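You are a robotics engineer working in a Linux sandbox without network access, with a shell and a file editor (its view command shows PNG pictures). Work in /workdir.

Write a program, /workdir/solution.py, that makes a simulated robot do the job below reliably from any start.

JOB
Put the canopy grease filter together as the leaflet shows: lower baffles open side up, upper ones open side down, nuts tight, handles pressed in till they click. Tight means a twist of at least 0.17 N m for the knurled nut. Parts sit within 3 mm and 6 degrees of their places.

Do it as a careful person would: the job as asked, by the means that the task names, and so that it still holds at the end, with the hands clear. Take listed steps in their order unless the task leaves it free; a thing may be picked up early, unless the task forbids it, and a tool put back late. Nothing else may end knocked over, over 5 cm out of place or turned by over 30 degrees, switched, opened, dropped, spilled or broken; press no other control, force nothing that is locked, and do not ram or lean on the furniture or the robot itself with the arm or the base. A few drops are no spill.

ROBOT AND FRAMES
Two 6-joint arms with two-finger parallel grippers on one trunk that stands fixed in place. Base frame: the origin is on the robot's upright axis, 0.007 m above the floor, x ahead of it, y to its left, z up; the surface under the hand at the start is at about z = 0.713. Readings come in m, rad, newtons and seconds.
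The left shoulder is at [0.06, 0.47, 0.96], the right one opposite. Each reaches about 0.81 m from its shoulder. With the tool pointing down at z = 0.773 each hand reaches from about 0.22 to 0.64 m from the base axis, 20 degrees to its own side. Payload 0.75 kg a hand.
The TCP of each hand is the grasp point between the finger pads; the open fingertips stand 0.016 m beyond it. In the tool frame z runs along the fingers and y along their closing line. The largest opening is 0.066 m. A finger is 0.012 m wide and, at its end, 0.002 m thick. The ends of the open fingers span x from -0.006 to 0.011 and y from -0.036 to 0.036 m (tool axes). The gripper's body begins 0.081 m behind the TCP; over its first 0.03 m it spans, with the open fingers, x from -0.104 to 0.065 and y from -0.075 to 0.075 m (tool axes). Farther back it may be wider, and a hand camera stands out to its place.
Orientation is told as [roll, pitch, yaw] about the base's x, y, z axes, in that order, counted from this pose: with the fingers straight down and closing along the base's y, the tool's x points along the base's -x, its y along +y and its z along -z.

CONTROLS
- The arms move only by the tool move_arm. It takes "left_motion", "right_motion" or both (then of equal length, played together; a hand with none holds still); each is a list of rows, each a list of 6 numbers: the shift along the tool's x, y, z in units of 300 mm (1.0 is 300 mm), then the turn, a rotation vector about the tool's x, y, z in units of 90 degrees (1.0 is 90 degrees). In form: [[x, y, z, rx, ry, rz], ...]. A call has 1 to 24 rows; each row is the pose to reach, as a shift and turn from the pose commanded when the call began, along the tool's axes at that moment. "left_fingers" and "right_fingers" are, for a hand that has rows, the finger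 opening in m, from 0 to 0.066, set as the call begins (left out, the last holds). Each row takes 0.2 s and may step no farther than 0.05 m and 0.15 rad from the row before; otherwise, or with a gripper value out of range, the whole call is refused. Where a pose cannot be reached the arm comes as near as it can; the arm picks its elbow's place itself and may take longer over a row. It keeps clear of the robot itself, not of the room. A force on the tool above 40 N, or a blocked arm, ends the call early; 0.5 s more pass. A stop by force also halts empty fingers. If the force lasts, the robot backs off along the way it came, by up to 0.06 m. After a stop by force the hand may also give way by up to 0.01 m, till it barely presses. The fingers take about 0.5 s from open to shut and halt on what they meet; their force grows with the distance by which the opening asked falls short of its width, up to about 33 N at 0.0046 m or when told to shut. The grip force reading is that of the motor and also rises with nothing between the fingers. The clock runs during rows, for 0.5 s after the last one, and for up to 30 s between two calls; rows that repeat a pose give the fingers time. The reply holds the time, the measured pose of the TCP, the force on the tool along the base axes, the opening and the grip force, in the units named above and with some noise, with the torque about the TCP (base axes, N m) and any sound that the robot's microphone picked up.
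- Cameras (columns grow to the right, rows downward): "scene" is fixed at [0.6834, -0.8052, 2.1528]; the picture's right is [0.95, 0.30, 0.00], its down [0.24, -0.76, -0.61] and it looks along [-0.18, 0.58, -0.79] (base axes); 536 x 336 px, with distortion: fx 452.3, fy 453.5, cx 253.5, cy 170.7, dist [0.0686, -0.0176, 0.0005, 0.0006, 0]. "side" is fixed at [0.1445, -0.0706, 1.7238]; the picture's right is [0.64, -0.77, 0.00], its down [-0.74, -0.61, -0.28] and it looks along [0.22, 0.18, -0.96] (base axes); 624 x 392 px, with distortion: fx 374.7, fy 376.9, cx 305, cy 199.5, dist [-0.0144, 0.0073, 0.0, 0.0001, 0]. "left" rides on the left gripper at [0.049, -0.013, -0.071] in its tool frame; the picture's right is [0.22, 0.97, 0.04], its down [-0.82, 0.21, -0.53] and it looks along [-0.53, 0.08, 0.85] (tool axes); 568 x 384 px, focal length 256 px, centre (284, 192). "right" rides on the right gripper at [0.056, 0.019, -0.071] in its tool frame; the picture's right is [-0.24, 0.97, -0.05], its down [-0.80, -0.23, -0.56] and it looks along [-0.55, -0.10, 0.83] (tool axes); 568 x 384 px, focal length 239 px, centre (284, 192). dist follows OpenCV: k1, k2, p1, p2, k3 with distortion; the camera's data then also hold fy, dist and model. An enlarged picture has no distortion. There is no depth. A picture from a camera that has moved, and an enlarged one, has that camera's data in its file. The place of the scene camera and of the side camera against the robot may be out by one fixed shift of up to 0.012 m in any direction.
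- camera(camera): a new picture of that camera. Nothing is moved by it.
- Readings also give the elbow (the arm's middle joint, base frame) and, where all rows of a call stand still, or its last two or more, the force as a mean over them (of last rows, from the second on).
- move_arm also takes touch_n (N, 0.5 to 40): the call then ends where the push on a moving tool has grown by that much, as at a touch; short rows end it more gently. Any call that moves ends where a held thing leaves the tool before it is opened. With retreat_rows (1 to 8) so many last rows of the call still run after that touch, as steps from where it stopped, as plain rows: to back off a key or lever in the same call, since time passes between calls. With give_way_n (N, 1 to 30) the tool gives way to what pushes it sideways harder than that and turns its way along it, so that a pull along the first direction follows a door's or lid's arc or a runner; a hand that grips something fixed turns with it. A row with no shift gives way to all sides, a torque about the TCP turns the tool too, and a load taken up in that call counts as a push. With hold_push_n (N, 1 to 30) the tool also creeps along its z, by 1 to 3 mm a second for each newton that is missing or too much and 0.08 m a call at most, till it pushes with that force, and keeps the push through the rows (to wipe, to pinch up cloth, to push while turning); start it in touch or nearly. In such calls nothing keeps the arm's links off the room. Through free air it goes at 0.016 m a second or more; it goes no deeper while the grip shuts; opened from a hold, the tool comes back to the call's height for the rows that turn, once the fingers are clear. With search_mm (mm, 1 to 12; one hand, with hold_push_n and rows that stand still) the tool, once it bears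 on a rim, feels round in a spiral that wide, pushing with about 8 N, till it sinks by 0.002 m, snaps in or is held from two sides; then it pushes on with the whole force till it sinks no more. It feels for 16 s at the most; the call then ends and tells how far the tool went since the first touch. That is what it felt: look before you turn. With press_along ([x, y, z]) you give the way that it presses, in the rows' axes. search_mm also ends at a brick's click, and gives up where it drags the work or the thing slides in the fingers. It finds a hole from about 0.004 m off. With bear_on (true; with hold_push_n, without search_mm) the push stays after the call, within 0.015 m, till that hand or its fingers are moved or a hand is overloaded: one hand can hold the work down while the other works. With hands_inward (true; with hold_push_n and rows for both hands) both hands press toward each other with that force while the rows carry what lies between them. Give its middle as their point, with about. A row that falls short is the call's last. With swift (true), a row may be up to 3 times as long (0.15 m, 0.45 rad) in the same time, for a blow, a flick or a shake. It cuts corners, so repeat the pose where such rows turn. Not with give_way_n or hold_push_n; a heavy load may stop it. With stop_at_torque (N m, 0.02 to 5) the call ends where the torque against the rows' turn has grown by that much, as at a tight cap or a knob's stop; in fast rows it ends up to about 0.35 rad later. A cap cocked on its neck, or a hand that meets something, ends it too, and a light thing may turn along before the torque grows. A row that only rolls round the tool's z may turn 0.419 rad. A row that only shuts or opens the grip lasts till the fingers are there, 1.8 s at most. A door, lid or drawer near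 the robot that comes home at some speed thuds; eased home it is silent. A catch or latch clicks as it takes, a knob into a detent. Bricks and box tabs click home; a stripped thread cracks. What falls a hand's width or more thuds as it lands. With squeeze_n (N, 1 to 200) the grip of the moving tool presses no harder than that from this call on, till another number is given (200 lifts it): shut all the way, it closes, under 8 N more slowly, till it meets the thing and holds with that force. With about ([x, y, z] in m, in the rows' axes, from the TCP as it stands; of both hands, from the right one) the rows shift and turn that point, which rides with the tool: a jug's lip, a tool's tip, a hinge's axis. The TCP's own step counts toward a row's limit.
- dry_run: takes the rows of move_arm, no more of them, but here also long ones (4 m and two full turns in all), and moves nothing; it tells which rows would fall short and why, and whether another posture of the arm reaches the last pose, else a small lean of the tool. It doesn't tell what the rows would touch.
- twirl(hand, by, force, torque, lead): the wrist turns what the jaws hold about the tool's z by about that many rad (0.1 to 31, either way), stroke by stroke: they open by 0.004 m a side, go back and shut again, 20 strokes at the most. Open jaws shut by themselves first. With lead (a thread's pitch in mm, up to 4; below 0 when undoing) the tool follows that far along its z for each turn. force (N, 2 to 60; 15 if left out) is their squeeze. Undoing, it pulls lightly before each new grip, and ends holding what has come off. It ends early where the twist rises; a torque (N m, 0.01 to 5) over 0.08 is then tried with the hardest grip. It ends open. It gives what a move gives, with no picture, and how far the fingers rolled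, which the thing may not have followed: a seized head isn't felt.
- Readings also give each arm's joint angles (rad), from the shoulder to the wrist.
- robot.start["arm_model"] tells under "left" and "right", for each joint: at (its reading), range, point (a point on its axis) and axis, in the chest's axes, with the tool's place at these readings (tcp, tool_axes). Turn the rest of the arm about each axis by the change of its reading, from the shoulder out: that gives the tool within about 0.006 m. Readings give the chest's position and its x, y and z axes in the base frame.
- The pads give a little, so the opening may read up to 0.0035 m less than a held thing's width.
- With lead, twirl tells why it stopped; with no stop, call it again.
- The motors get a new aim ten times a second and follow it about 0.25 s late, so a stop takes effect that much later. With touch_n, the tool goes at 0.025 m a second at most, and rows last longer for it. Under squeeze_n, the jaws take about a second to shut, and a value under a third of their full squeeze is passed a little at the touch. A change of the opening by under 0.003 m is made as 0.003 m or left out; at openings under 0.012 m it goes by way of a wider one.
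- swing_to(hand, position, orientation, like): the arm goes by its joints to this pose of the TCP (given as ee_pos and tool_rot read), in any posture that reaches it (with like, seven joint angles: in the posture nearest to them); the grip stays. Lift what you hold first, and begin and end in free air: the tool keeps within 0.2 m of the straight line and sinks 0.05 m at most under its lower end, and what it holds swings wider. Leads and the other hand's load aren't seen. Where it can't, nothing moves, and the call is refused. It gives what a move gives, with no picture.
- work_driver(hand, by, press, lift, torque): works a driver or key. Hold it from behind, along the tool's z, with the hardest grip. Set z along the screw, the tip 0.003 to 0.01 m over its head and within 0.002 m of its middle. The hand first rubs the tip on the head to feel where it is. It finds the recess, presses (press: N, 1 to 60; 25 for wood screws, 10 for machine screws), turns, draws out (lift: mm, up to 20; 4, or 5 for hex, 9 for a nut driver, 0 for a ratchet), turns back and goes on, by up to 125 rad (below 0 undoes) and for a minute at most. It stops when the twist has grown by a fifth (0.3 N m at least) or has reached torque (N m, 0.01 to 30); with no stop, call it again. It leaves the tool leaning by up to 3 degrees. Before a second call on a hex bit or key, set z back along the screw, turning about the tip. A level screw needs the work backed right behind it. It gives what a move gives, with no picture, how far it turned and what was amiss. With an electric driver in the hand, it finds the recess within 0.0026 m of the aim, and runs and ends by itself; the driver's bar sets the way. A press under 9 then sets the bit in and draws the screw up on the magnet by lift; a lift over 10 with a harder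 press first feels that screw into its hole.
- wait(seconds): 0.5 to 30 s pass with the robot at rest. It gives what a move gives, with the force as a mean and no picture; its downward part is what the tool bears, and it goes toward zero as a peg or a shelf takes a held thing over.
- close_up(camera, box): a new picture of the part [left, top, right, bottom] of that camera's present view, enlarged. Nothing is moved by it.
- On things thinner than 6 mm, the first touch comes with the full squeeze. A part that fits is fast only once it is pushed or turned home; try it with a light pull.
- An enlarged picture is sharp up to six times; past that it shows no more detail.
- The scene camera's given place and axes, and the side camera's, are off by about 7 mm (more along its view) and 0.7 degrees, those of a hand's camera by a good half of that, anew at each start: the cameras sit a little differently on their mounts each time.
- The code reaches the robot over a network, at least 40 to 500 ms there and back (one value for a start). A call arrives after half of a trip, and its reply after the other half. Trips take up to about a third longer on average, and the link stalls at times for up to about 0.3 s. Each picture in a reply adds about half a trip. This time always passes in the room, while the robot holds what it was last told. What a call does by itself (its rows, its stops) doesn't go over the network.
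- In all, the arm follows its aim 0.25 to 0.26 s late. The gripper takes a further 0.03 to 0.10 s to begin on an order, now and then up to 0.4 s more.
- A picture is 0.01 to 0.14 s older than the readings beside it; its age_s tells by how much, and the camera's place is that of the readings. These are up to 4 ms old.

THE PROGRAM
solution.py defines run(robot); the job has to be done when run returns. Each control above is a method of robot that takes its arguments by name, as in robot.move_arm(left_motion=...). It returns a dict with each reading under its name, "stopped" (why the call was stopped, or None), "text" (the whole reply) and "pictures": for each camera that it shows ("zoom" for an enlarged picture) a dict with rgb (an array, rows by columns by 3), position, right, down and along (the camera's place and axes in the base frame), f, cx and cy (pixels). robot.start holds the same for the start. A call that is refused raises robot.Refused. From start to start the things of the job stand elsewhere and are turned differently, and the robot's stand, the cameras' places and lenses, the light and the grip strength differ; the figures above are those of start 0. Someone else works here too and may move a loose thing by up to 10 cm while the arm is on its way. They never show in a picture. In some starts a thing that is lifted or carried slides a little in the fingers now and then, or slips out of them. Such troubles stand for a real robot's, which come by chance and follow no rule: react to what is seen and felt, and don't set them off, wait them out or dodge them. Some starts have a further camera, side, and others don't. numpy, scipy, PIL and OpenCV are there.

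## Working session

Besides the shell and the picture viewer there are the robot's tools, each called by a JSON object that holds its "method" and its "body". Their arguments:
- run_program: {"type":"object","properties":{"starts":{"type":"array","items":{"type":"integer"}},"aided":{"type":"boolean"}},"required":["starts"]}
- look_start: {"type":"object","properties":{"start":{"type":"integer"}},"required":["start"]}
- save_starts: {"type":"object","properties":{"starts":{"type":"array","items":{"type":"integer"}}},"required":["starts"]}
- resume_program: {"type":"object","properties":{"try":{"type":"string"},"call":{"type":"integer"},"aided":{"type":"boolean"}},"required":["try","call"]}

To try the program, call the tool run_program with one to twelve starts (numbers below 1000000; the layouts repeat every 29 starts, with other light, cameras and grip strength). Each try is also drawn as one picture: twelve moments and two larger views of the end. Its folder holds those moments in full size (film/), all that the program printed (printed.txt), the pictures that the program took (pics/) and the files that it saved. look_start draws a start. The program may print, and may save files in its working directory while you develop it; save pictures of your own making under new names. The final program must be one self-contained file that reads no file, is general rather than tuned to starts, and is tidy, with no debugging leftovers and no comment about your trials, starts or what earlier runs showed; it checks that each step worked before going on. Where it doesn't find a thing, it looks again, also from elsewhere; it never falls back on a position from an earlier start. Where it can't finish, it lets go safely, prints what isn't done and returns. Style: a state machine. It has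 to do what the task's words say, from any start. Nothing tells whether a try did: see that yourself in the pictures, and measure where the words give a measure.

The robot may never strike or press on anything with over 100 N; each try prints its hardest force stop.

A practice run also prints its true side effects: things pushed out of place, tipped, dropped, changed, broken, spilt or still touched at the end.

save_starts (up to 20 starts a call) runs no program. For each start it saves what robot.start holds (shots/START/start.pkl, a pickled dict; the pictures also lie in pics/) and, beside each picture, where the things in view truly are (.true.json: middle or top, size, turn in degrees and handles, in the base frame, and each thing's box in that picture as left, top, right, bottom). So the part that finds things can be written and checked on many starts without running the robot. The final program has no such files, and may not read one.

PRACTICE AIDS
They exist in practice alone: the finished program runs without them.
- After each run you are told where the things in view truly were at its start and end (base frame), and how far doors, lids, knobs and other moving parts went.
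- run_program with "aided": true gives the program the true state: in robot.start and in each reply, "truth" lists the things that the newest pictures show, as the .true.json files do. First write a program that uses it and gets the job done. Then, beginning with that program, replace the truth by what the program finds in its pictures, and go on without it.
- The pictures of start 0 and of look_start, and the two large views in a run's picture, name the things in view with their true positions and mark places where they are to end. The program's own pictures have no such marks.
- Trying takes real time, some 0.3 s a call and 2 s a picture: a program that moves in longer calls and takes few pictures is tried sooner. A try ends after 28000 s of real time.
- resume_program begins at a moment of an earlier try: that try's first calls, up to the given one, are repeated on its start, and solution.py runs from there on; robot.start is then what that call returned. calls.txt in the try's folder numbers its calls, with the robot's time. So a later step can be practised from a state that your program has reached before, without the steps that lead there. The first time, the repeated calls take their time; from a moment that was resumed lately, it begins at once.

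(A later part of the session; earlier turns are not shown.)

```bash
cd /workdir && cat src/60_arm.py src/30_parts.py
```

```text
# ---------------------------------------------------------------------------
# The arms. Poses are those of the true tool: the joint readings corrected by
# offsets that are found from pictures at the start.
# ---------------------------------------------------------------------------

UPPER_ARM, ELBOW_SET, FOREARM, HAND = np.hypot(0.3, 0.06), np.arctan2(0.06, 0.3), 0.3, 0.1997
FLANGE = np.array([[0, 0, 1.0], [0, 1, 0], [-1, 0, 0]])
DOWN = np.diag([-1.0, 1.0, -1.0])
TIP = np.array([3.5, 0, 16]) * MM
JOINT_LOW = np.array([-2.0, -1.2, 0.36, -2.0, 0.15, -2.98])
JOINT_HIGH = np.array([2.0, 1.23, 2.9, 2.0, 2.15, 2.98])
WIDE_OPEN = 66 * MM
BEARING = 9


class Trouble(Exception):
    """A step did not work; the state machine decides how to go on."""


class Rethink(Trouble):
    """A closer look has shown that the plan doesn't fit; nothing has been touched."""


def hand_points():
    """Points on the surface of the shut hand, and for each the way it goes as the fingers open."""
    points = []
    for z in (16, 13, 9, 4, -2, -9, -17, -26, -37, -50, -65):
        x0, x1, inner, outer = (np.interp(-z, -np.array(FINGER)[:, 0], column) for column in np.array(FINGER).T[1:])
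        section = [(x, outer) for x in np.linspace(x0, x1, 3 if z > 5 else 5)] + [(x0, inner), (x1, inner)] * (z < 10)
        points += [(x, side * y, z, side) for x, y in section for side in SIDES]
    points += [(x, y, -81, 0) for x in (-45, -20, 5, 30) for y in (-75, -50, 50, 75)]
    points += [(x, y, z, 0) for y in (-25, 0, 25) for x, z in ((-60, -81), (-82, -83), (-104, -85), (-125, -135))]
    points += [(x, y, z, 0) for y in (-35, 0, 35) for x, z in ((40, -72), (68, -60), (75, -90))]
    points += [(x, side * y, z, 0) for side in SIDES for x in (-45, 32) for y, z in ((75, -111), (60, -145), (50, -180), (50, -215))]
    points = np.array(points)
    return points[:, :3] * MM, np.outer(points[:, 3], [0, 0.5, 0])


HULL, HULL_OPENING = hand_points()


class Arm:
    def __init__(self, robot, name):
        self.robot, self.name = robot, name
        self.shoulder = SHOULDER * [1, 1 if name == "left" else -1, 1]
        self.offsets = np.zeros(6)
        self.load = self.last_load = self.grasp = None
        self.read(robot.start)
        self.rebase()
        self.lens = View(robot.start["pictures"][name])
        self.lens.pose = self.told_mount = self.mount = inv(self.pose) @ self.lens.pose
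        self.masks = {}

    def forward(self, joints):
        waist, shoulder, elbow, a, b, c = np.transpose(joints)
        rotation = rot_z(waist) @ rot_y(shoulder + elbow - np.pi / 2)
        wrist = (self.shoulder + UPPER_ARM * (rot_z(waist) @ rot_y(shoulder + ELBOW_SET))[..., 2]
                 + FOREARM * rotation[..., 0])
        rotation = rotation @ rot_x(a) @ rot_y(b) @ rot_x(c) @ FLANGE
        return pose(wrist + HAND * rotation[..., 2], rotation)

    def inverse(self, places):
        """Joint angles for one pose or many; beyond reach the arm is stretched toward it."""
        wrist = places[..., :3, 3] - HAND * places[..., :3, 2] - self.shoulder
        waist = np.arctan2(wrist[..., 1], wrist[..., 0])
        span = np.clip(norm(wrist), 0.05, UPPER_ARM + FOREARM - 1e-9)
        shoulder = (np.arctan2(norm(wrist[..., :2]), wrist[..., 2]) - ELBOW_SET
                    - np.arccos((UPPER_ARM ** 2 + span ** 2 - FOREARM ** 2) / (2 * UPPER_ARM * span)))
        elbow = ELBOW_SET + np.arccos((span ** 2 - UPPER_ARM ** 2 - FOREARM ** 2) / (2 * UPPER_ARM * FOREARM))
        m = (rot_z(waist) @ rot_y(shoulder + elbow - np.pi / 2)).swapaxes(-1, -2) @ places[..., :3, :3] @ FLANGE.T
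        return np.stack([waist, shoulder, elbow, np.arctan2(m[..., 1, 0], -m[..., 2, 0]),
                         np.arccos(np.clip(m[..., 0, 0], -1, 1)), np.arctan2(m[..., 0, 1], m[..., 0, 2])], -1)

    def leeway(self, places):
        """How far (rad) the joint nearest to its limit stays from it; below zero out of reach."""
        joints = self.inverse(places)
        return np.minimum(joints - JOINT_LOW, JOINT_HIGH - joints).min(-1)

    def jacobian(self, joints):
        here = self.forward(joints)
        return np.array([step_between(here, self.forward(joints + 1e-4 * axis)) for axis in np.eye(6)]).T / 1e-4

    def read(self, reply):
        rotation = Rotation.from_euler("xyz", reply[self.name + "_tool_rot"]).as_matrix() @ DOWN
        self.note(pose(reply[self.name + "_ee_pos"], rotation))
        self.opening = reply[self.name + "_grip_width"]
        self.push, self.twist = reply[self.name + "_ft_force"][2], reply[self.name + "_wrist_torque"][2]
        self.last_load = self.load or self.last_load
        for sound in re.findall("snap|click|pop", str(reply.get("heard"))) if self.last_load else ():
            self.last_load.clicked = sound != "pop"
        self.reply = reply  #dev

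    def note(self, told):
        self.readings = self.inverse(told)
        if self.load:
            self.load.move_to(self.pose @ inv(self.grasp))

    @property
    def joints(self):
        return self.readings + self.offsets

    @property
    def pose(self):
        return self.forward(self.joints)

    @property
    def tip(self):
        return apply(self.pose, TIP)

    def line(self, start, end, pace):
        """Joint angles row by row: the tool goes straight, turns as its joints allow, and keeps a load level.
        Where the wrist would have to flip for that, the joints simply turn evenly."""
        first, last = self.forward(start), self.forward(end)
        points = apply(inv(self.grasp), self.load.shape.corners) if self.load else [TIP]
        count = int(max(norm(apply(last, points) - apply(first, points)).max() / pace, np.abs(end - start).max() / 0.25)) + 1
        for _ in range(3):
            share = np.linspace(0, 1, count + 1)[:, None]
            even = start + share * (end - start)
            rotations = self.forward(even)[:, :3, :3]
            if self.load:
                up = unit(first[2, :3] + share * (last[2, :3] - first[2, :3]))
                rotations = righting((rotations @ up[..., None])[..., 0]) @ rotations
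            path = self.inverse(pose(first[:3, 3] + share * (last[:3, 3] - first[:3, 3]), rotations))
            path = np.clip(even + wrap(path - even), np.minimum(JOINT_LOW, start), np.maximum(JOINT_HIGH, start))
            if np.abs(np.diff(path, axis=0)).max() > 1.5:
                return list(even[1:])
            steepest = norm(turn_vector(rotations[1:] @ rotations[:-1].swapaxes(1, 2))).max() / 0.13
            if steepest < 1:
                break
            count = int(count * min(steepest, 4)) + 1
        return list(path[1:])

    def path(self, targets, pace=0.04):
        path = [self.sought + self.offsets]
        for target in targets:
            path += self.line(path[-1], np.clip(self.inverse(target), JOINT_LOW, JOINT_HIGH), pace)
        return path

    def slack(self, joints):
        """How far each joint sags, and how far to either side of that friction holds it."""
        reach = norm((self.forward(joints)[:3, 3] - self.shoulder)[:2])
        return np.array([[0, 64 * reach - 16, 0, 0, 0, 0], [2.5, 3 + 33 * reach, 5, 2.5, 2.5, 3]]) / 1000

    def aim(self, joints):
        """The pose to command so that the joints come to rest at these angles."""
        sag, play = self.slack(joints)
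        return self.forward(joints - self.offsets - sag + self.trend * play)

    def rebase(self):
        """Takes note that the commanded pose is the measured one, as it is after a stop."""
        sag, play = self.slack(self.joints)
        self.sought, self.trend = self.readings, np.clip(sag / play, -1, 1)

    def send(self, steps, **options):
        """Makes one call; tells why it was stopped, if it was."""
        rows = (np.array(steps) / np.repeat([0.3, np.pi / 2], 3)).tolist()
        reply = self.robot.move_arm(**{self.name + "_motion": rows}, **options)
        self.read(reply)
        short = re.findall(r"short by ([\d.]+) m and ([\d.]+) rad", reply["text"])
        stopped = reply["stopped"] or any(float(way) > 0.015 or float(angle) > 0.1 for way, angle in short) and "fell short"
        if stopped:
            self.rebase()
            if "left the tool" in stopped and self.load:
                kind, self.load = self.load.kind, None
                raise Trouble(f"the {kind} has slipped out of the fingers")
        return stopped

    def move(self, *targets, pace=0.04, rest=0, fingers=None, **options):
        """Goes through the poses in straight lines, by so many metres a row."""
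        path = self.path(targets, pace)
        path += path[-1:] * rest
        aims = [self.aim(path[0])]
        for before, joints in zip(path, path[1:]):
            self.trend = np.clip(self.trend + (joints - before) / 0.0015, -1, 1)
            step = step_between(aims[-1], self.aim(joints))
            count = int(max(norm(step[:3]) / 0.049, norm(step[3:]) / 0.148)) + 1
            aims += [stepped(aims[-1], step * (k + 1) / count) for k in range(count)]
        if fingers is not None:
            options[self.name + "_fingers"] = float(np.clip(fingers, 0, WIDE_OPEN))
        for k in range(0, len(aims) - 1, 24):
            stopped = self.send([step_between(np.eye(4), inv(aims[k]) @ aim) for aim in aims[k + 1:k + 25]], **options)
            if stopped:
                raise Trouble(f"the {self.name} arm {stopped}")
        self.sought = path[-1] - self.offsets

    def roll(self, angle, pace=0.4, **options):
        """Turns the tool about its own axis, by so many rad a row; tells whether that was stopped."""
        calls = int(abs(angle) / pace / 24) + 1
        step = angle / calls * np.eye(6)[5]
        for _ in range(calls):
            self.sought = self.sought + step
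            if self.send(np.linspace(0, step, int(abs(step[5]) / pace) + 2)[1:], **options):
                return True
        return False

    def rise(self, height, way=UP, **options):
        target = shifted(self.pose, height * way)
        self.move(target, pace=0.01, rest=1, **options)
        self.settle(target, (8, 5), tries=3)

    def miss(self, target, points):
        """By how much the worst of some points of the tool is off: sideways, and in height."""
        error = apply(self.pose, points) - apply(target, points)
        return np.array([norm(error[:, :2]).max(), abs(error[:, 2].mean())])

    def catch_up(self, gain):
        """Lets the next move make up for this share of what the joints are off by."""
        self.sought = self.sought + gain * (self.readings - self.sought)

    def settle(self, target, within, points=(TIP,), tries=6):
        """Corrects till the points are within so many mm of their places, sideways and in height."""
        for attempt in range(tries):
            DEV['settle'] = (attempt, self.miss(target, points) / MM)  #dev
            if (self.miss(target, points) < np.multiply(within, MM) * (1 + 0.1 * attempt)).all() or self.push > BEARING:
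                return
            self.catch_up(max(0.85 / (1 + 0.6 * attempt), 0.35))
            self.move(target, rest=1)

    def dipped(self, places, depth):
        """The poses so much lower by a turn of the shoulder alone, which bears down without skidding."""
        joints = self.inverse(places)
        joints[..., 1] += depth / norm((places[..., :3, 3] - self.shoulder)[..., :2])
        return self.forward(joints)

    def touch_down(self, place, depth):
        """Comes down exactly onto this pose, and bears on it as if to go so much deeper."""
        shoulder = np.arange(6) == 1
        for gain, shoulder_gain in ((0.8, 0), (0.5, 0), (0.35, 1)):
            self.move(self.dipped(place, -5.5 * MM), pace=0.006, rest=1)
            DEV['settle'] = (self.readings - self.sought) * 1000  #dev
            self.catch_up(np.where(shoulder, shoulder_gain, gain))
        self.move(self.dipped(place, depth), pace=0.003, rest=1)

    def unmasked(self, view, opening):
        """The pixels of one of this hand's views that the fingers leave free."""
        key = (round(opening / MM), view.focal, *view.centre, self.mount.round(3).tobytes())
        if key not in self.masks:
            grid = np.stack(np.meshgrid(*[np.arange(1.5, n, 4) for n in view.size]), -1)
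            rays = np.c_[((grid - view.centre) / view.focal).reshape(-1, 2), np.ones(grid.size // 2)]
            hidden = finger_shape(opening, FINGER).hides(apply(self.mount, 0.3 * rays), self.mount[:3, 3])
            hidden = cv2.resize(np.float32(hidden.reshape(grid.shape[:2])), tuple(view.size))
            self.masks = dict([*self.masks.items()][-10:])
            self.masks[key] = cv2.erode(np.uint8(hidden < 0.2), np.ones((5, 5), np.uint8))
        return self.masks[key]

    def look(self, point=None, zoom=1.0):
        """A new picture from this hand's camera, enlarged round a point."""
        middle = self.lens.size / 2 if point is None else self.lens.project(
            apply(self.told_mount @ inv(self.pose @ self.mount), point))
        view = close_up(self.robot, self.name, self.lens.size, middle, zoom)
        self.note(view.pose @ inv(self.told_mount))
        view.pose, view.free = self.pose @ self.mount, self.unmasked(view, self.opening)
        view.arm, view.readings = self, self.readings
        return view

    def find_mount(self):
        """Finds where the camera sits from its picture of the open fingers; tells whether that worked."""
        views = [self.look(), self.look(self.tip, 2.0)]
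        fingers = [Body("fingers", np.eye(4), finger_shape(self.opening, FINGER[:2]))]
        for view in views:
            view.pose, view.free = self.told_mount, np.ones_like(view.free)
        share, _ = locate(views, fingers, Unknown(views, spread(6, 0.35)), tries=6000, keep=3)
        if share < 0.66:
            print(self.name, "mount", share)  #dev
            return False
        self.mount = views[0].pose
        self.lens.free = self.unmasked(self.lens, WIDE_OPEN)
        return True


def close_up(robot, camera, size, middle, zoom):
    half = size / zoom / 2
    middle = np.clip(middle, half, size - half)
    corners = [int(round(x)) for x in (*(middle - half), *(middle + half))]
    return View(robot.close_up(camera=camera, box=corners)["pictures"]["zoom"])


class Calibration:
    """Kalman filter over the frame's pose, both arms' joint offsets and their cameras' mounts."""

    def __init__(self, arms, frame):
        self.arms, self.frame = arms, frame
        joints = np.diag((np.array([0.7, 0.7, 0.7, 2.5, 1.5, 3.0]) * DEG) ** 2)
        self.covariance = block_diag(spread([15, 15, 10], [0.02, 0.02, 2]), *[joints, spread(0.3, 0.3)] * 2)

    def take_in(self, view):
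        """Learns from one hand camera's view of the frame, if that shows it well."""
        arm = view.arm
        tool = arm.forward(view.readings + arm.offsets)
        view.pose = tool @ arm.mount
        first = 6 + 12 * self.arms.index(arm)
        slopes = np.zeros((6, 30))
        slopes[:, :6] = -lever(tool[:3, 3] - self.frame.pose[:3, 3])
        slopes[:, first:first + 6] = arm.jacobian(view.readings + arm.offsets)
        slopes[:, first + 6:first + 12] = np.kron(np.eye(2), tool[:3, :3]) @ lever(-TIP)
        unknown = Unknown(view, slopes @ self.covariance @ slopes.T + spread(0.6, 0.2), tool[:3, 3])
        share, count = locate([view], [self.frame], unknown)
        if share < .65: print(arm.name, "cal", round(share, 2), count, unknown.total / SC)  #dev
        if share < 0.55 or count < 200:
            return False
        gain = self.covariance @ slopes.T @ np.linalg.inv(unknown.prior)
        self.covariance = self.covariance - gain @ (unknown.prior - unknown.covariance) @ gain.T
        steps = (gain @ unknown.total).reshape(5, 6)
        self.frame.pose = stepped(self.frame.pose, steps[0])
        for arm, offsets, mount in zip(self.arms, steps[1::2], steps[2::2]):
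            arm.offsets = arm.offsets + offsets
            arm.mount = stepped(pose(TIP), mount) @ pose(-TIP) @ arm.mount
        return True


# ---------------------------------------------------------------------------
# The kit, in mm. Each part has its origin under its middle and its length
# along x; the frame has its baffles along x.
# ---------------------------------------------------------------------------

SIDES = (-1, 1)
PITCH = 48
WALL = 27.7
STUD_X, STUD_Y, STUD_TOP = 85, 125, 50.5
PIN_X = 35
COLLAR = 7.7


def frame_shape():
    main, details, rows = [], [], []
    for a in SIDES:
        main += [box((a * 100, a * 97), (-142, 142), (0, WALL)), box((-100, 100), (a * 142, a * 139), (0, WALL)),
                 box((a * 73, a * 100), (-142, 142), (0, 2)), box((-100, 100), (a * 118, a * 142), (0, 2))]
        main += [cylinder(a * STUD_X, b * STUD_Y, 3, (16, STUD_TOP - 1)) for b in SIDES]
        details += [cylinder(a * STUD_X, b * STUD_Y, 6.1, (2, 16)) for b in SIDES]
        details += [Prism(tooth((k - 2.5) * PITCH, 16.4, 2, 15.2, 2), *sorted((a * 76, a * 94)), axis=0)
                    for k in range(6)]
        rows.append(box((a * 76, a * 94), (-130, 130), (0, 15.2)))
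    return Shape(main + details, bulk=main + rows)


def baffle_shape():
    wall = np.array([(13.9, 0.3), (14.75, 0.3), (15, 14), (13.9, 14)])
    return Shape([box((-96.2, 96.2), (-13.9, 13.9), (0.3, 1.1))] + [Prism(wall[::a] * [a, 1], -96.2, 96.2, axis=0) for a in SIDES])


def comb_shape():
    teeth = [Prism(tooth((k - 2) * PITCH, 16.4, 4, 17.6, 2)[::-1, ::-1], -9, 9, axis=1) for k in range(5)]
    sleeves = [cylinder(a * STUD_Y, 0, 7.8, (4, 18), 16) for a in SIDES]
    return Shape([box((-137, 137), (-9, 9), (0, 4)), *teeth, *sleeves],
                 [hole(a * STUD_Y, 0, 4.1, 18) for a in SIDES])


def strip_shape():
    return Shape([box((-137, 137), (-9, 9), (0, 8))],
                 [hole(a * x, 0, radius, 8) for a in SIDES for x, radius in ((STUD_Y, 3.75), (PIN_X, 3.5))])


def nut_shape():
    head = Prism(circle(0, 0, 11.5, 24), 3.7, 13.5, smooth=True, taper=circle(0, 0, 10.85, 24))
    shoulder = Prism(circle(0, 0, COLLAR, 24), 3, 3.7, smooth=True, taper=circle(0, 0, 11.5, 24))
    return Shape([head, shoulder, cylinder(0, 0, COLLAR, (0, 3), 24)],
                 [hole(0, 0, 3.15, 13.5), hole(0, 0, 3, 0, -1)], 0.8 * MM)


def handle_shape():
    section, end = chamfered((-5.6, 5.6), (16.4, 28), 2.2), chamfered((-3.7, 3.7), (18.3, 26.1), 1.1)
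    bar = [Prism(section, -39.4, 39.4, 0), Prism(section, 39.4, 41.3, 0, taper=end), Prism(end, -41.3, -39.4, 0, taper=section)]
    posts = [Prism(chamfered((a * PIN_X - 5.8, a * PIN_X + 5.8), (-5.6, 5.6), 0.9), 0.9, 19) for a in SIDES]
    pins = [cylinder(a * PIN_X, 0, 2.8, (-5.8, 0.9)) for a in SIDES]
    points = [Prism(circle(a * PIN_X, 0, 2, 12), -6.6, -5.8, taper=circle(a * PIN_X, 0, 2.8, 12)) for a in SIDES]
    return Shape(bar + posts + pins + points, spacing=MM, rounded=True, bulk=bar + posts + pins)


def block_shape():
    return Shape([box((-50, 50), (-30, 30), (0, 10))], [hole(a * PIN_X, b * 18, 4, 10) for a in SIDES for b in SIDES])


def finger_shape(opening, sections):
    """Both fingers in the tool's axes; a section gives z, the ends in x, and the faces in y."""
    def outline(section, side):
        _, x0, x1, *faces = section
        y0, y1 = sorted(side * (y + opening / 2 / MM) for y in faces)
        return [(x0, y0), (x1, y0), (x1, y1), (x0, y1)]

    return Shape([Prism(outline(back, side), back[0], front[0], taper=outline(front, side))
                  for side in SIDES for front, back in zip(sections, sections[1:])], spacing=0.7 * MM, rounded=True)


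FINGER = [(16, -1.5, 8.45, -0.08, 1.6), (-30, -17.75, 17.3, 4.4, 22.4), (-43, -22.5, 22, 5.5, 28),
          (-52, -26, 29, 6, 30), (-81, -36, 29, 7, 36)]

SHAPES = {"frame": frame_shape(), "baffle": baffle_shape(), "comb": comb_shape(), "strip": strip_shape(),
          "nut": nut_shape(), "handle": handle_shape(), "block": block_shape()}

UPSIDE_DOWN = pose([0, 0, 14 * MM], rot_x(np.pi))


def seat_at(x, y, z, degrees=0):
    return pose(np.array([x, y, z]) * MM, rot_z(degrees * DEG))


# The leaflet's steps. Over its seat, a part meets its guides at the entry height, is held down to the
# release height, and counts as being in when it is seen below the last height.
Step = collections.namedtuple("Step", "name kind seats entry release allowance")
STEPS = [Step(name, kind, seats, *np.multiply(heights, MM)) for name, kind, seats, heights in (
    ("lower baffles", "baffle", [seat_at(0, k * PITCH, 3) for k in range(-2, 3)], (25, 1, 7)),
    ("combs", "comb", [seat_at(a * STUD_X, 0, 17, 90) for a in SIDES], (34, 5, 5)),
    ("upper baffles", "baffle", [seat_at(0, (k + 0.5) * PITCH, 21) @ UPSIDE_DOWN for k in range(-2, 2)], (14, 0, 4.5)),
    ("clamp strips", "strip", [seat_at(a * STUD_X, 0, 35, 90) for a in SIDES], (16, 1, 3.5)),
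    ("nuts", "nut", [seat_at(a * STUD_X, b * STUD_Y, 44) for a in SIDES for b in SIDES], (7.5, 7, 10.5)),
    ("handles", "handle", [seat_at(a * STUD_X, 0, 43, 90) for a in SIDES], (6.5, 2.5, 5)))]
```

```bash
cd /workdir && cat src/75_plan.py
```

```text
# ---------------------------------------------------------------------------
# Choosing grasps. A grasp is the pose of the tool in the axes of the part.
# ---------------------------------------------------------------------------

# For each kind, in mm: where along it the fingertips may go, and how far below its top.
GRIPS = {"baffle": ((0, -10, 10, -22, 22), (10, 5)), "comb": ((0,), (10, 6)), "strip": ((0, -10, 10, -20, 20), (7,)),
         "nut": ((0,), (10.5,)), "handle": ((0, -10, 10, -18, 18), (10,)), "block": ((0, -15, 15), (8,))}
PITCHES = (0, -10, 10, -20, 20, -28, 28, -35, 35, -41, 41, -45, 45, -48)
ROLLS = (0, -8, 8, -15, 15, -21, 21)


def face_up(part):
    """The axis of a part that is nearest to upright."""
    return np.round(levelled(part.pose[:3, :3])[2])


def width_in(part, grasp):
    """How far apart the fingers stay in this grasp."""
    if part.kind == "handle":
        return 11.4 * MM
    return (part.shape.high - part.shape.low)[np.abs(grasp[:3, 1]).argmax()]


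def grasps_for(part):
    """Grasps from above across the part's width, and what each costs."""
    offsets, depths = GRIPS[part.kind]
    up = face_up(part)
    disc, rim = part.kind == "nut" and up[2] != 0, part.kind == "nut" and up[2] == 0
    yaws = np.arange(0, 360, 15 if disc else 90 if rim else 180)
    offset, depth, *angles = np.array(list(itertools.product(offsets, depths, yaws, PITCHES, ROLLS))).T
    yaw, pitch, roll = np.array(angles) * DEG
    cost = (offset / 15) ** 2 + 0.1 * (max(depths) - depth) + 2 * pitch ** 2 + 40 * roll ** 2
    along = np.eye(3)[2 if up[0] else 0]
    axes = np.c_[along, cross(up, along), up]
    low, high = part.shape.bulk[0]
    length, width, height = np.abs((high - low) @ axes) / MM
    slant, skew = np.abs(np.sin([pitch, roll]))
    depth = np.minimum(depth + 6 * rim + width / 2 * skew, height - 1 - 5 * slant - (width / 2 + 2) * skew)
    tips = np.c_[offset, 0 * offset, height / 2 - depth] * MM
    grasps = pose((low + high) / 2, axes) @ pose(tips, rot_z(yaw) @ rot_x(roll) @ rot_y(pitch) @ DOWN)
    grasps = grasps @ pose(np.where((disc & (pitch == 0))[:, None], -TIP * UP, -TIP))
    holds = (depth + 4 * slant - width / 2 * skew > 1.9) & (np.abs(offset) <= np.maximum(length / 2 - 20 - 16 * slant, 0))
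    if part.kind == "handle" and up[1] != 0:
        more = post_grasps(up)
        return np.r_[grasps[holds], more], np.r_[cost[holds], np.ones(len(more))]
    return grasps[holds], cost[holds]


def post_grasps(up):
    """Grasps on the posts of a lying handle; with those that lean over its bar, the hand can stand it up."""
    grasps = []
    for side, lean in itertools.product(SIDES, np.array([-40, -28, -14, 0, 15, 30, 33, 36, 39]) * DEG):
        along = -np.cos(lean) * up - np.sin(lean) * UP
        ahead = np.sin(lean) * up - np.cos(lean) * UP
        tip = np.array([side * PIN_X, 0, min(12 - 16 * lean, 7.5 - 6 * lean)]) * MM + min(8 * abs(lean) - 3.5, 0.3) * MM * up
        grasps.append(pose(tip, np.c_[ahead, cross(along, ahead), along]) @ pose(-TIP))
    return np.array(grasps)


def bearings_for(part, count=1500):
    """Poses of the shut hand that bear on a part with the lowest end of the fingertips, and what each costs."""
    lean = RANDOM.uniform(0, 0.85, count)
    rotations = turn(rot_z(RANDOM.uniform(-np.pi, np.pi, count))[:, 0] * lean[:, None]) @ rot_z(RANDOM.uniform(-np.pi, np.pi, count)) @ DOWN
    lowest = TIP + np.outer(np.clip(-30 * rotations[:, 2, 0], -5, 5), [MM, 0, 0])
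    offset = RANDOM.choice(GRIPS[part.kind][0], count)
    trough = part.kind == "baffle" and part.upright
    spots = apply(part.pose, part.shape.bulk[0].mean(0) + np.outer(offset, [MM, 0, 0]))
    spots[:, 2] = part.pose[2, 3] + MM if trough else part.top_near(part.middle)
    places = pose(spots, rotations) @ pose(-lowest)
    _, aside, height = np.moveaxis(carried(inv(part.pose) @ places, HULL), -1, 0)
    fits = ~(trough & (np.abs(aside) > 13 * MM) & (height < 15 * MM)).any(1)
    return places[fits], (0.3 * (offset / 15) ** 2 + 2 * lean ** 2)[fits]


def tilts(part, grasps, up):
    """For each grasp, the direction of the part to have upright when it is let go, so that it ends a quarter turn
    nearer to lying with this direction up: toppled sideways or stood on end. Zero where the grasp allows neither."""
    now, size = face_up(part), part.shape.high - part.shape.low
    ahead = unit(cross(grasps[:, :3, 1], now))
    ahead *= np.where((ahead * grasps[:, :3, 2]).sum(1) > 0, -1, 1)[:, None]
    aside = cross(ahead, now)
    aside *= np.where(aside @ up < 0, -1, 1)[:, None]
    topples = (np.abs(aside) @ size < np.abs(now) @ size + 8 * MM) & ((aside - now) @ up > 0.9)
    stands = ~topples & ((ahead - now) @ up > 0.9) & (part.kind in ("nut", "baffle"))
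    tilt = unit(topples[:, None] * (now + aside) + stands[:, None] * (ahead + 0.2 * (part.kind == "nut") * now))
    hand = (carried(grasps, HULL[HULL_OPENING[:, 1] == 0]) * tilt[:, None]).sum(2).min(1)
    return tilt * (hand > (part.shape.start @ tilt.T).min(0) + 8 * MM)[:, None]


def centred(grasps):
    """Whether a nut lies square on the tool's axis in each of these grasps."""
    return (grasps[:, 2, 2] < -np.cos(5 * DEG)) & (norm(carried(grasps, [TIP * UP])[:, 0, :2]) < 2.5 * MM)


def turned_seats(kind, seats):
    """Each seat in all the turns in which the part fits it."""
    turns = pose(rotation=rot_z(np.arange(0, 360, 45 if kind == "nut" else 180) * DEG))
    return np.concatenate([seat @ turns for seat in seats])


def perches(step, seat):
    """The ways in which a part may lie over its seat: in it, with an end on the frame's wall, or held up by its guides."""
    length = 2 * SHAPES[step.kind].high[0]
    if step.kind == "baffle":
        rise = WALL * MM - apply(seat, SHAPES["baffle"].corners)[:, 2].min()
        ways = [(0, 0, 0)] + [(side * shift * MM, *(0, rise)[::side]) for side in SIDES for shift in range(2, 22, 3)]
    elif step.kind == "nut":
        ways = [(0, height, height) for height in np.linspace(0, step.entry, 4)]
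    else:
        heights = np.linspace(0, step.entry, int(step.entry / (6 * MM)) + 2)
        ways = [(0, *ends) for ends in itertools.product(heights, heights)]
    return [stepped(seat, np.r_[shift * seat[:3, 0] + (a + b) / 2 * UP, cross(seat[:3, 0], UP) * (b - a) / (length - abs(shift))])
            for shift, a, b in ways]


class Planner(Surveyor):
    def effort(self, arm, places, part, least=3 * MM, ignore=(), play=0.02, opening=None):
        """What it costs to have the hand on a part at each of these poses; infinite where it can't be.
        The least room that the hand is given shrinks as tries fail."""
        leeway = arm.leeway(places.reshape(-1, 4, 4)).reshape(places.shape[:-2])
        cost = np.where(leeway > play, np.maximum(0, 1 - leeway / 0.25) + np.maximum(0, 1 - leeway / 0.05), np.inf)
        if least is not None and np.isfinite(cost).any():
            if opening is None:
                opening = arm.opening if arm.load else max(width_in(part, grasp) for grasp in grasps_for(part)[0][::20])
            room = self.table.clearance(places[np.isfinite(cost)], opening, [*self.with_riders(part), *ignore])
            cost[np.isfinite(cost)] += np.where(room > least - 0.8 * MM * min(len(self.misses), 4), 3 * np.maximum(0, 1 - room / (11 * MM)), np.inf)
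        return cost

    def qualms(self, places):
        """What it costs to try again what has lately gone wrong."""
        marks = [TIP, (0, 0.03, -0.03), (0, -0.03, -0.03)]
        return sum(3 * np.exp(-(norm(carried(places, marks) - apply(miss, marks)).max(-1) / 0.02) ** 2) for miss in self.misses)

    def with_riders(self, part):
        """The part, and for the block the handles that stand in it."""
        return [part] + [handle for handle in self.table.of_kind("handle") if part.kind == "block"
                         and handle.upright and part.distance(handle.core).max() < 25 * MM]

    def piled_on(self, part):
        """The loose parts that lie on this one or bridge it."""
        def is_over(other):
            under = min(part.distance(other.core - drop * MM * UP).min() for drop in range(8, 33, 6))
            return under < min(MM, part.distance(other.core + 8 * MM * UP).min() - 4 * MM)

        return [other for other in self.table.parts if other not in self.with_riders(part)
                and (other.kind == "handle" or not self.table.lies_flat(other)) and is_over(other)]

    def most_room(self, part, table, ignore=()):
        """The room that a hand has in the roomiest grasp within reach."""
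        grasps = grasps_for(part)[0]
        places = (part.pose @ grasps)[np.any([arm.leeway(part.pose @ grasps) > 0.02 for arm in self.arms], 0)]
        return table.clearance(places, width_in(part, grasps[0]), ignore).max(initial=-1)

    def cramped(self, part):
        """Whether the hands will have little room at this part once the frame is filled."""
        table = copy.copy(self.table)
        table.parts, table.fitted = [], {Body(step.kind, table.frame.pose @ seat): seat for step in STEPS for seat in step.seats}
        return self.most_room(part, table) < 11 * MM

    def obstacles(self, part):
        """The loose parts whose removal gives the hands more room at this one, the most helpful first."""
        def room_without(other):
            return self.most_room(part, self.table, self.with_riders(part) + self.with_riders(other))

        riders = [rider for other in self.table.parts for rider in self.with_riders(other)[1:]]
        gains = {other: room_without(other) - room_without(part) + 0.1 * (30 * MM - other.distance(part.skin).min()).clip(0)
                 for other in self.table.parts if other is not part and other not in riders}
        return sorted((other for other in gains if gains[other] > MM), key=gains.get, reverse=True)

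    def best_drag(self, part):
        """The cost and the arm to drag a part to where a hand can take it: the tool's pose on it, and the shift."""
        table, group = self.table, self.with_riders(part)
        grasps, cost = grasps_for(part)
        places, points = part.pose @ grasps, np.r_[part.skin, part.core]
        shifts = grid((-0.085, -0.085), (0.085, 0.085), 0, 0.01)
        for share in (1, 0.75, 0.5, 0.25):
            room = table.distance(points + share * shifts[:, None], group).min(1)
            shifts = shifts[room > min(table.distance(points, group).min() - MM, 2 * MM)]
        shifts = shifts[[table.inside(part.middle + shift) > min(table.inside(part.middle), 0.02) for shift in shifts]]
        shifts = shifts[norm(shifts) > 15 * MM]
        bearing, bearing_cost = bearings_for(part)
        plain = np.argsort(cost + RANDOM.random(len(cost)))[:150]
        after = np.min([self.effort(arm, pose(shifts)[:, None] @ places[plain], part) + cost[plain] for arm in self.arms], (0, 2))
        options = [(np.inf, None, None, None)]
        for arm in self.arms:
            start = self.effort(arm, bearing, part, opening=0) + bearing_cost + self.qualms(bearing)
            best = np.argsort(start)[:20]
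            total = self.effort(arm, pose(shifts)[:, None] @ bearing[best], part, opening=0) + start[best]
            total += (after + 25 * norm(shifts))[:, None]
            if len(shifts):
                shift, k = np.unravel_index(total.argmin(), total.shape)
                options.append((total.min(), arm, bearing[best[k]], shifts[shift]))
        return min(options, key=lambda option: option[0])

    def can_turn(self, arm, seats):
        """Whether the hand can turn right round on nuts at each of these poses."""
        tools = pose(seats[:, None, :3, 3] + 19 * MM * UP, rot_z(np.arange(12) * np.pi / 6) @ DOWN)
        able = arm.leeway(tools.reshape(-1, 4, 4)).reshape(-1, 12).max(1) > 0.12
        able[able] = self.table.room(carried(tools[able], HULL + 0.035 * HULL_OPENING)).min((1, 2)) > 8 * MM
        return able

    def goal_efforts(self, arm, part, grasps, goals, **options):
        """For each goal and each grasp, what it costs to have the part there; only the handiest goals are tried."""
        places = goals[:, None] @ grasps
        handiest = np.argsort(self.effort(arm, places, part, None), 0, "stable")[:max(2, 400 // len(grasps))]
        handiest = handiest, np.arange(len(grasps))
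        cost = np.full(places.shape[:2], np.inf)
        cost[handiest] = self.effort(arm, places[handiest], part, **options)
        return cost

    def seat_efforts(self, arm, part, grasps, seats):
        """The same for seats in the frame."""
        seats = self.table.frame.pose @ seats
        if part.kind == "nut":
            return np.where(self.can_turn(arm, seats)[:, None] & centred(grasps), 0, np.inf)
        return self.goal_efforts(arm, part, grasps, seats, least=MM, play=0.02 if part.kind == "baffle" else 0.05,
                                 ignore=[body for body in self.table.fitted if body.kind == "strip"])

    def aside_efforts(self, arm, part, grasps):
        """For each grasp, what it costs to put the part aside."""
        spots, _ = self.table.free_spots(part, face_up(part))
        return np.min([self.goal_efforts(arm, part, grasps, some).min(0, initial=np.inf) for some in np.array_split(spots[:60], 4)], 0)

    def best_grasp(self, part, onward=None):
        """The cost, arm and grasp to take a part with; onward tells what it costs to go on with each grasp."""
        grasps, cost = grasps_for(part)
        options = []
        for arm in self.arms:
            total = cost + self.effort(arm, part.pose @ grasps, part) + self.qualms(part.pose @ grasps)
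            usable = np.isfinite(total)
            if onward and usable.any():
                total[usable] += np.minimum(onward(arm, part, grasps[usable]) + cost[usable], 7)
            options.append((total.min(), arm, grasps[total.argmin()]))
        return min(options, key=lambda option: option[0])

    def best_spot(self, arm, onward=None, up=None):
        """Where to put the load down: close by, and so that a hand can take it there and go on with it."""
        part = arm.load
        if up is None:
            by_a_post = part.kind == "handle" and abs(arm.grasp[0, 1]) > 0.7
            up = np.array([0, -np.sign(arm.grasp[1, 2]), 0]) if by_a_post else face_up(part)
        may_topple = np.abs(up).max() < 0.99 or part.kind == "handle" and up[2] != 0
        spots, room = self.table.free_spots(part, up)
        cost = self.effort(arm, spots @ arm.grasp, part, None) if len(spots) else np.zeros(0)
        if not np.isfinite(cost).any():
            raise Trouble(f"there is no room to put the {part.kind} down")
        spots, room = spots[np.isfinite(cost)][:600], room[np.isfinite(cost)][:600]
        cost = self.effort(arm, spots @ arm.grasp, part) + 3 * norm(spots[:, :3, 3] - part.pose[:3, 3])
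        cost += np.maximum(0, (50 if may_topple else 18) * MM - room) / (9 * MM) + 0.1 * np.abs(arm.inverse(spots @ arm.grasp) - arm.joints).max(1)
        if onward:
            grasps, grasp_cost = grasps_for(part)
            options = []
            for taker in self.arms:
                total = 2 * grasp_cost + onward(taker, part, grasps)
                best = np.argsort(total + 0.05 * RANDOM.random(len(total)))[:12]
                places = spots[:, None] @ grasps[best]
                pick = (self.effort(taker, places, part, None) + total[best]).argmin(1)
                options.append(self.effort(taker, places[np.arange(len(spots)), pick], part) + total[best][pick])
            cost += np.minimum(np.min(options, 0), 10 + 30 * norm(spots[:, :3, 3] - self.table.frame.middle))
        if not np.isfinite(cost.min()):
            raise Trouble(f"there is no room to put the {part.kind} down")
        print('spot', len(spots), round(cost.min(), 2), spots[cost.argmin(), :2, 3])  #dev
        return spots[cost.argmin()]

    def best_pull(self, seats):
        """The arm, grasp on an upper baffle and shift that bring these studs in reach, and what is in the way."""
        table = self.table
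        baffle = min((b for b in table.fitted if not b.upright), key=lambda b: norm(b.middle - table.frame.middle))
        grasps, cost = grasps_for(baffle)
        grasps, cost = grasps[cost < 0.6], cost[cost < 0.6]
        shifts = grid((-0.2, -0.25), (0.1, 0.25), 0, 0.01)
        for seat in table.frame.pose @ seats:
            shifts = shifts[np.any([self.can_turn(arm, pose(seat[:3, 3] + shifts + 0.015 * unit(seat[:3, 3] - arm.shoulder)))
                                    for arm in self.arms], 0)]
        shifts = shifts[table.room(table.frame.corners + shifts[:, None]).min(1) > 0.02]
        if not len(shifts):
            raise Trouble("the studs can't be brought in reach")
        swept = np.linspace(0.1, 1, 10)[:, None, None] * shifts[:, None, None]
        struck = np.array([table.beside_frame(part.skin - swept).min((1, 2)) < np.minimum(8 * MM, table.beside_frame(part.skin).min())
                           for part in table.parts])
        total = np.array([self.effort(arm, pose(shifts)[:, None] @ baffle.pose @ grasps, baffle, None)
                          + self.effort(arm, baffle.pose @ grasps, baffle) + cost for arm in self.arms])
        total += (20 * norm(shifts) + 2 * struck.sum(0))[:, None]
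        if not np.isfinite(total.min()):
            raise Trouble("no hand can pull the frame")
        arm, shift, grasp = np.unravel_index(total.argmin(), total.shape)
        return self.arms[arm], baffle, grasps[grasp], shifts[shift], list(itertools.compress(table.parts, struck[:, shift]))
```

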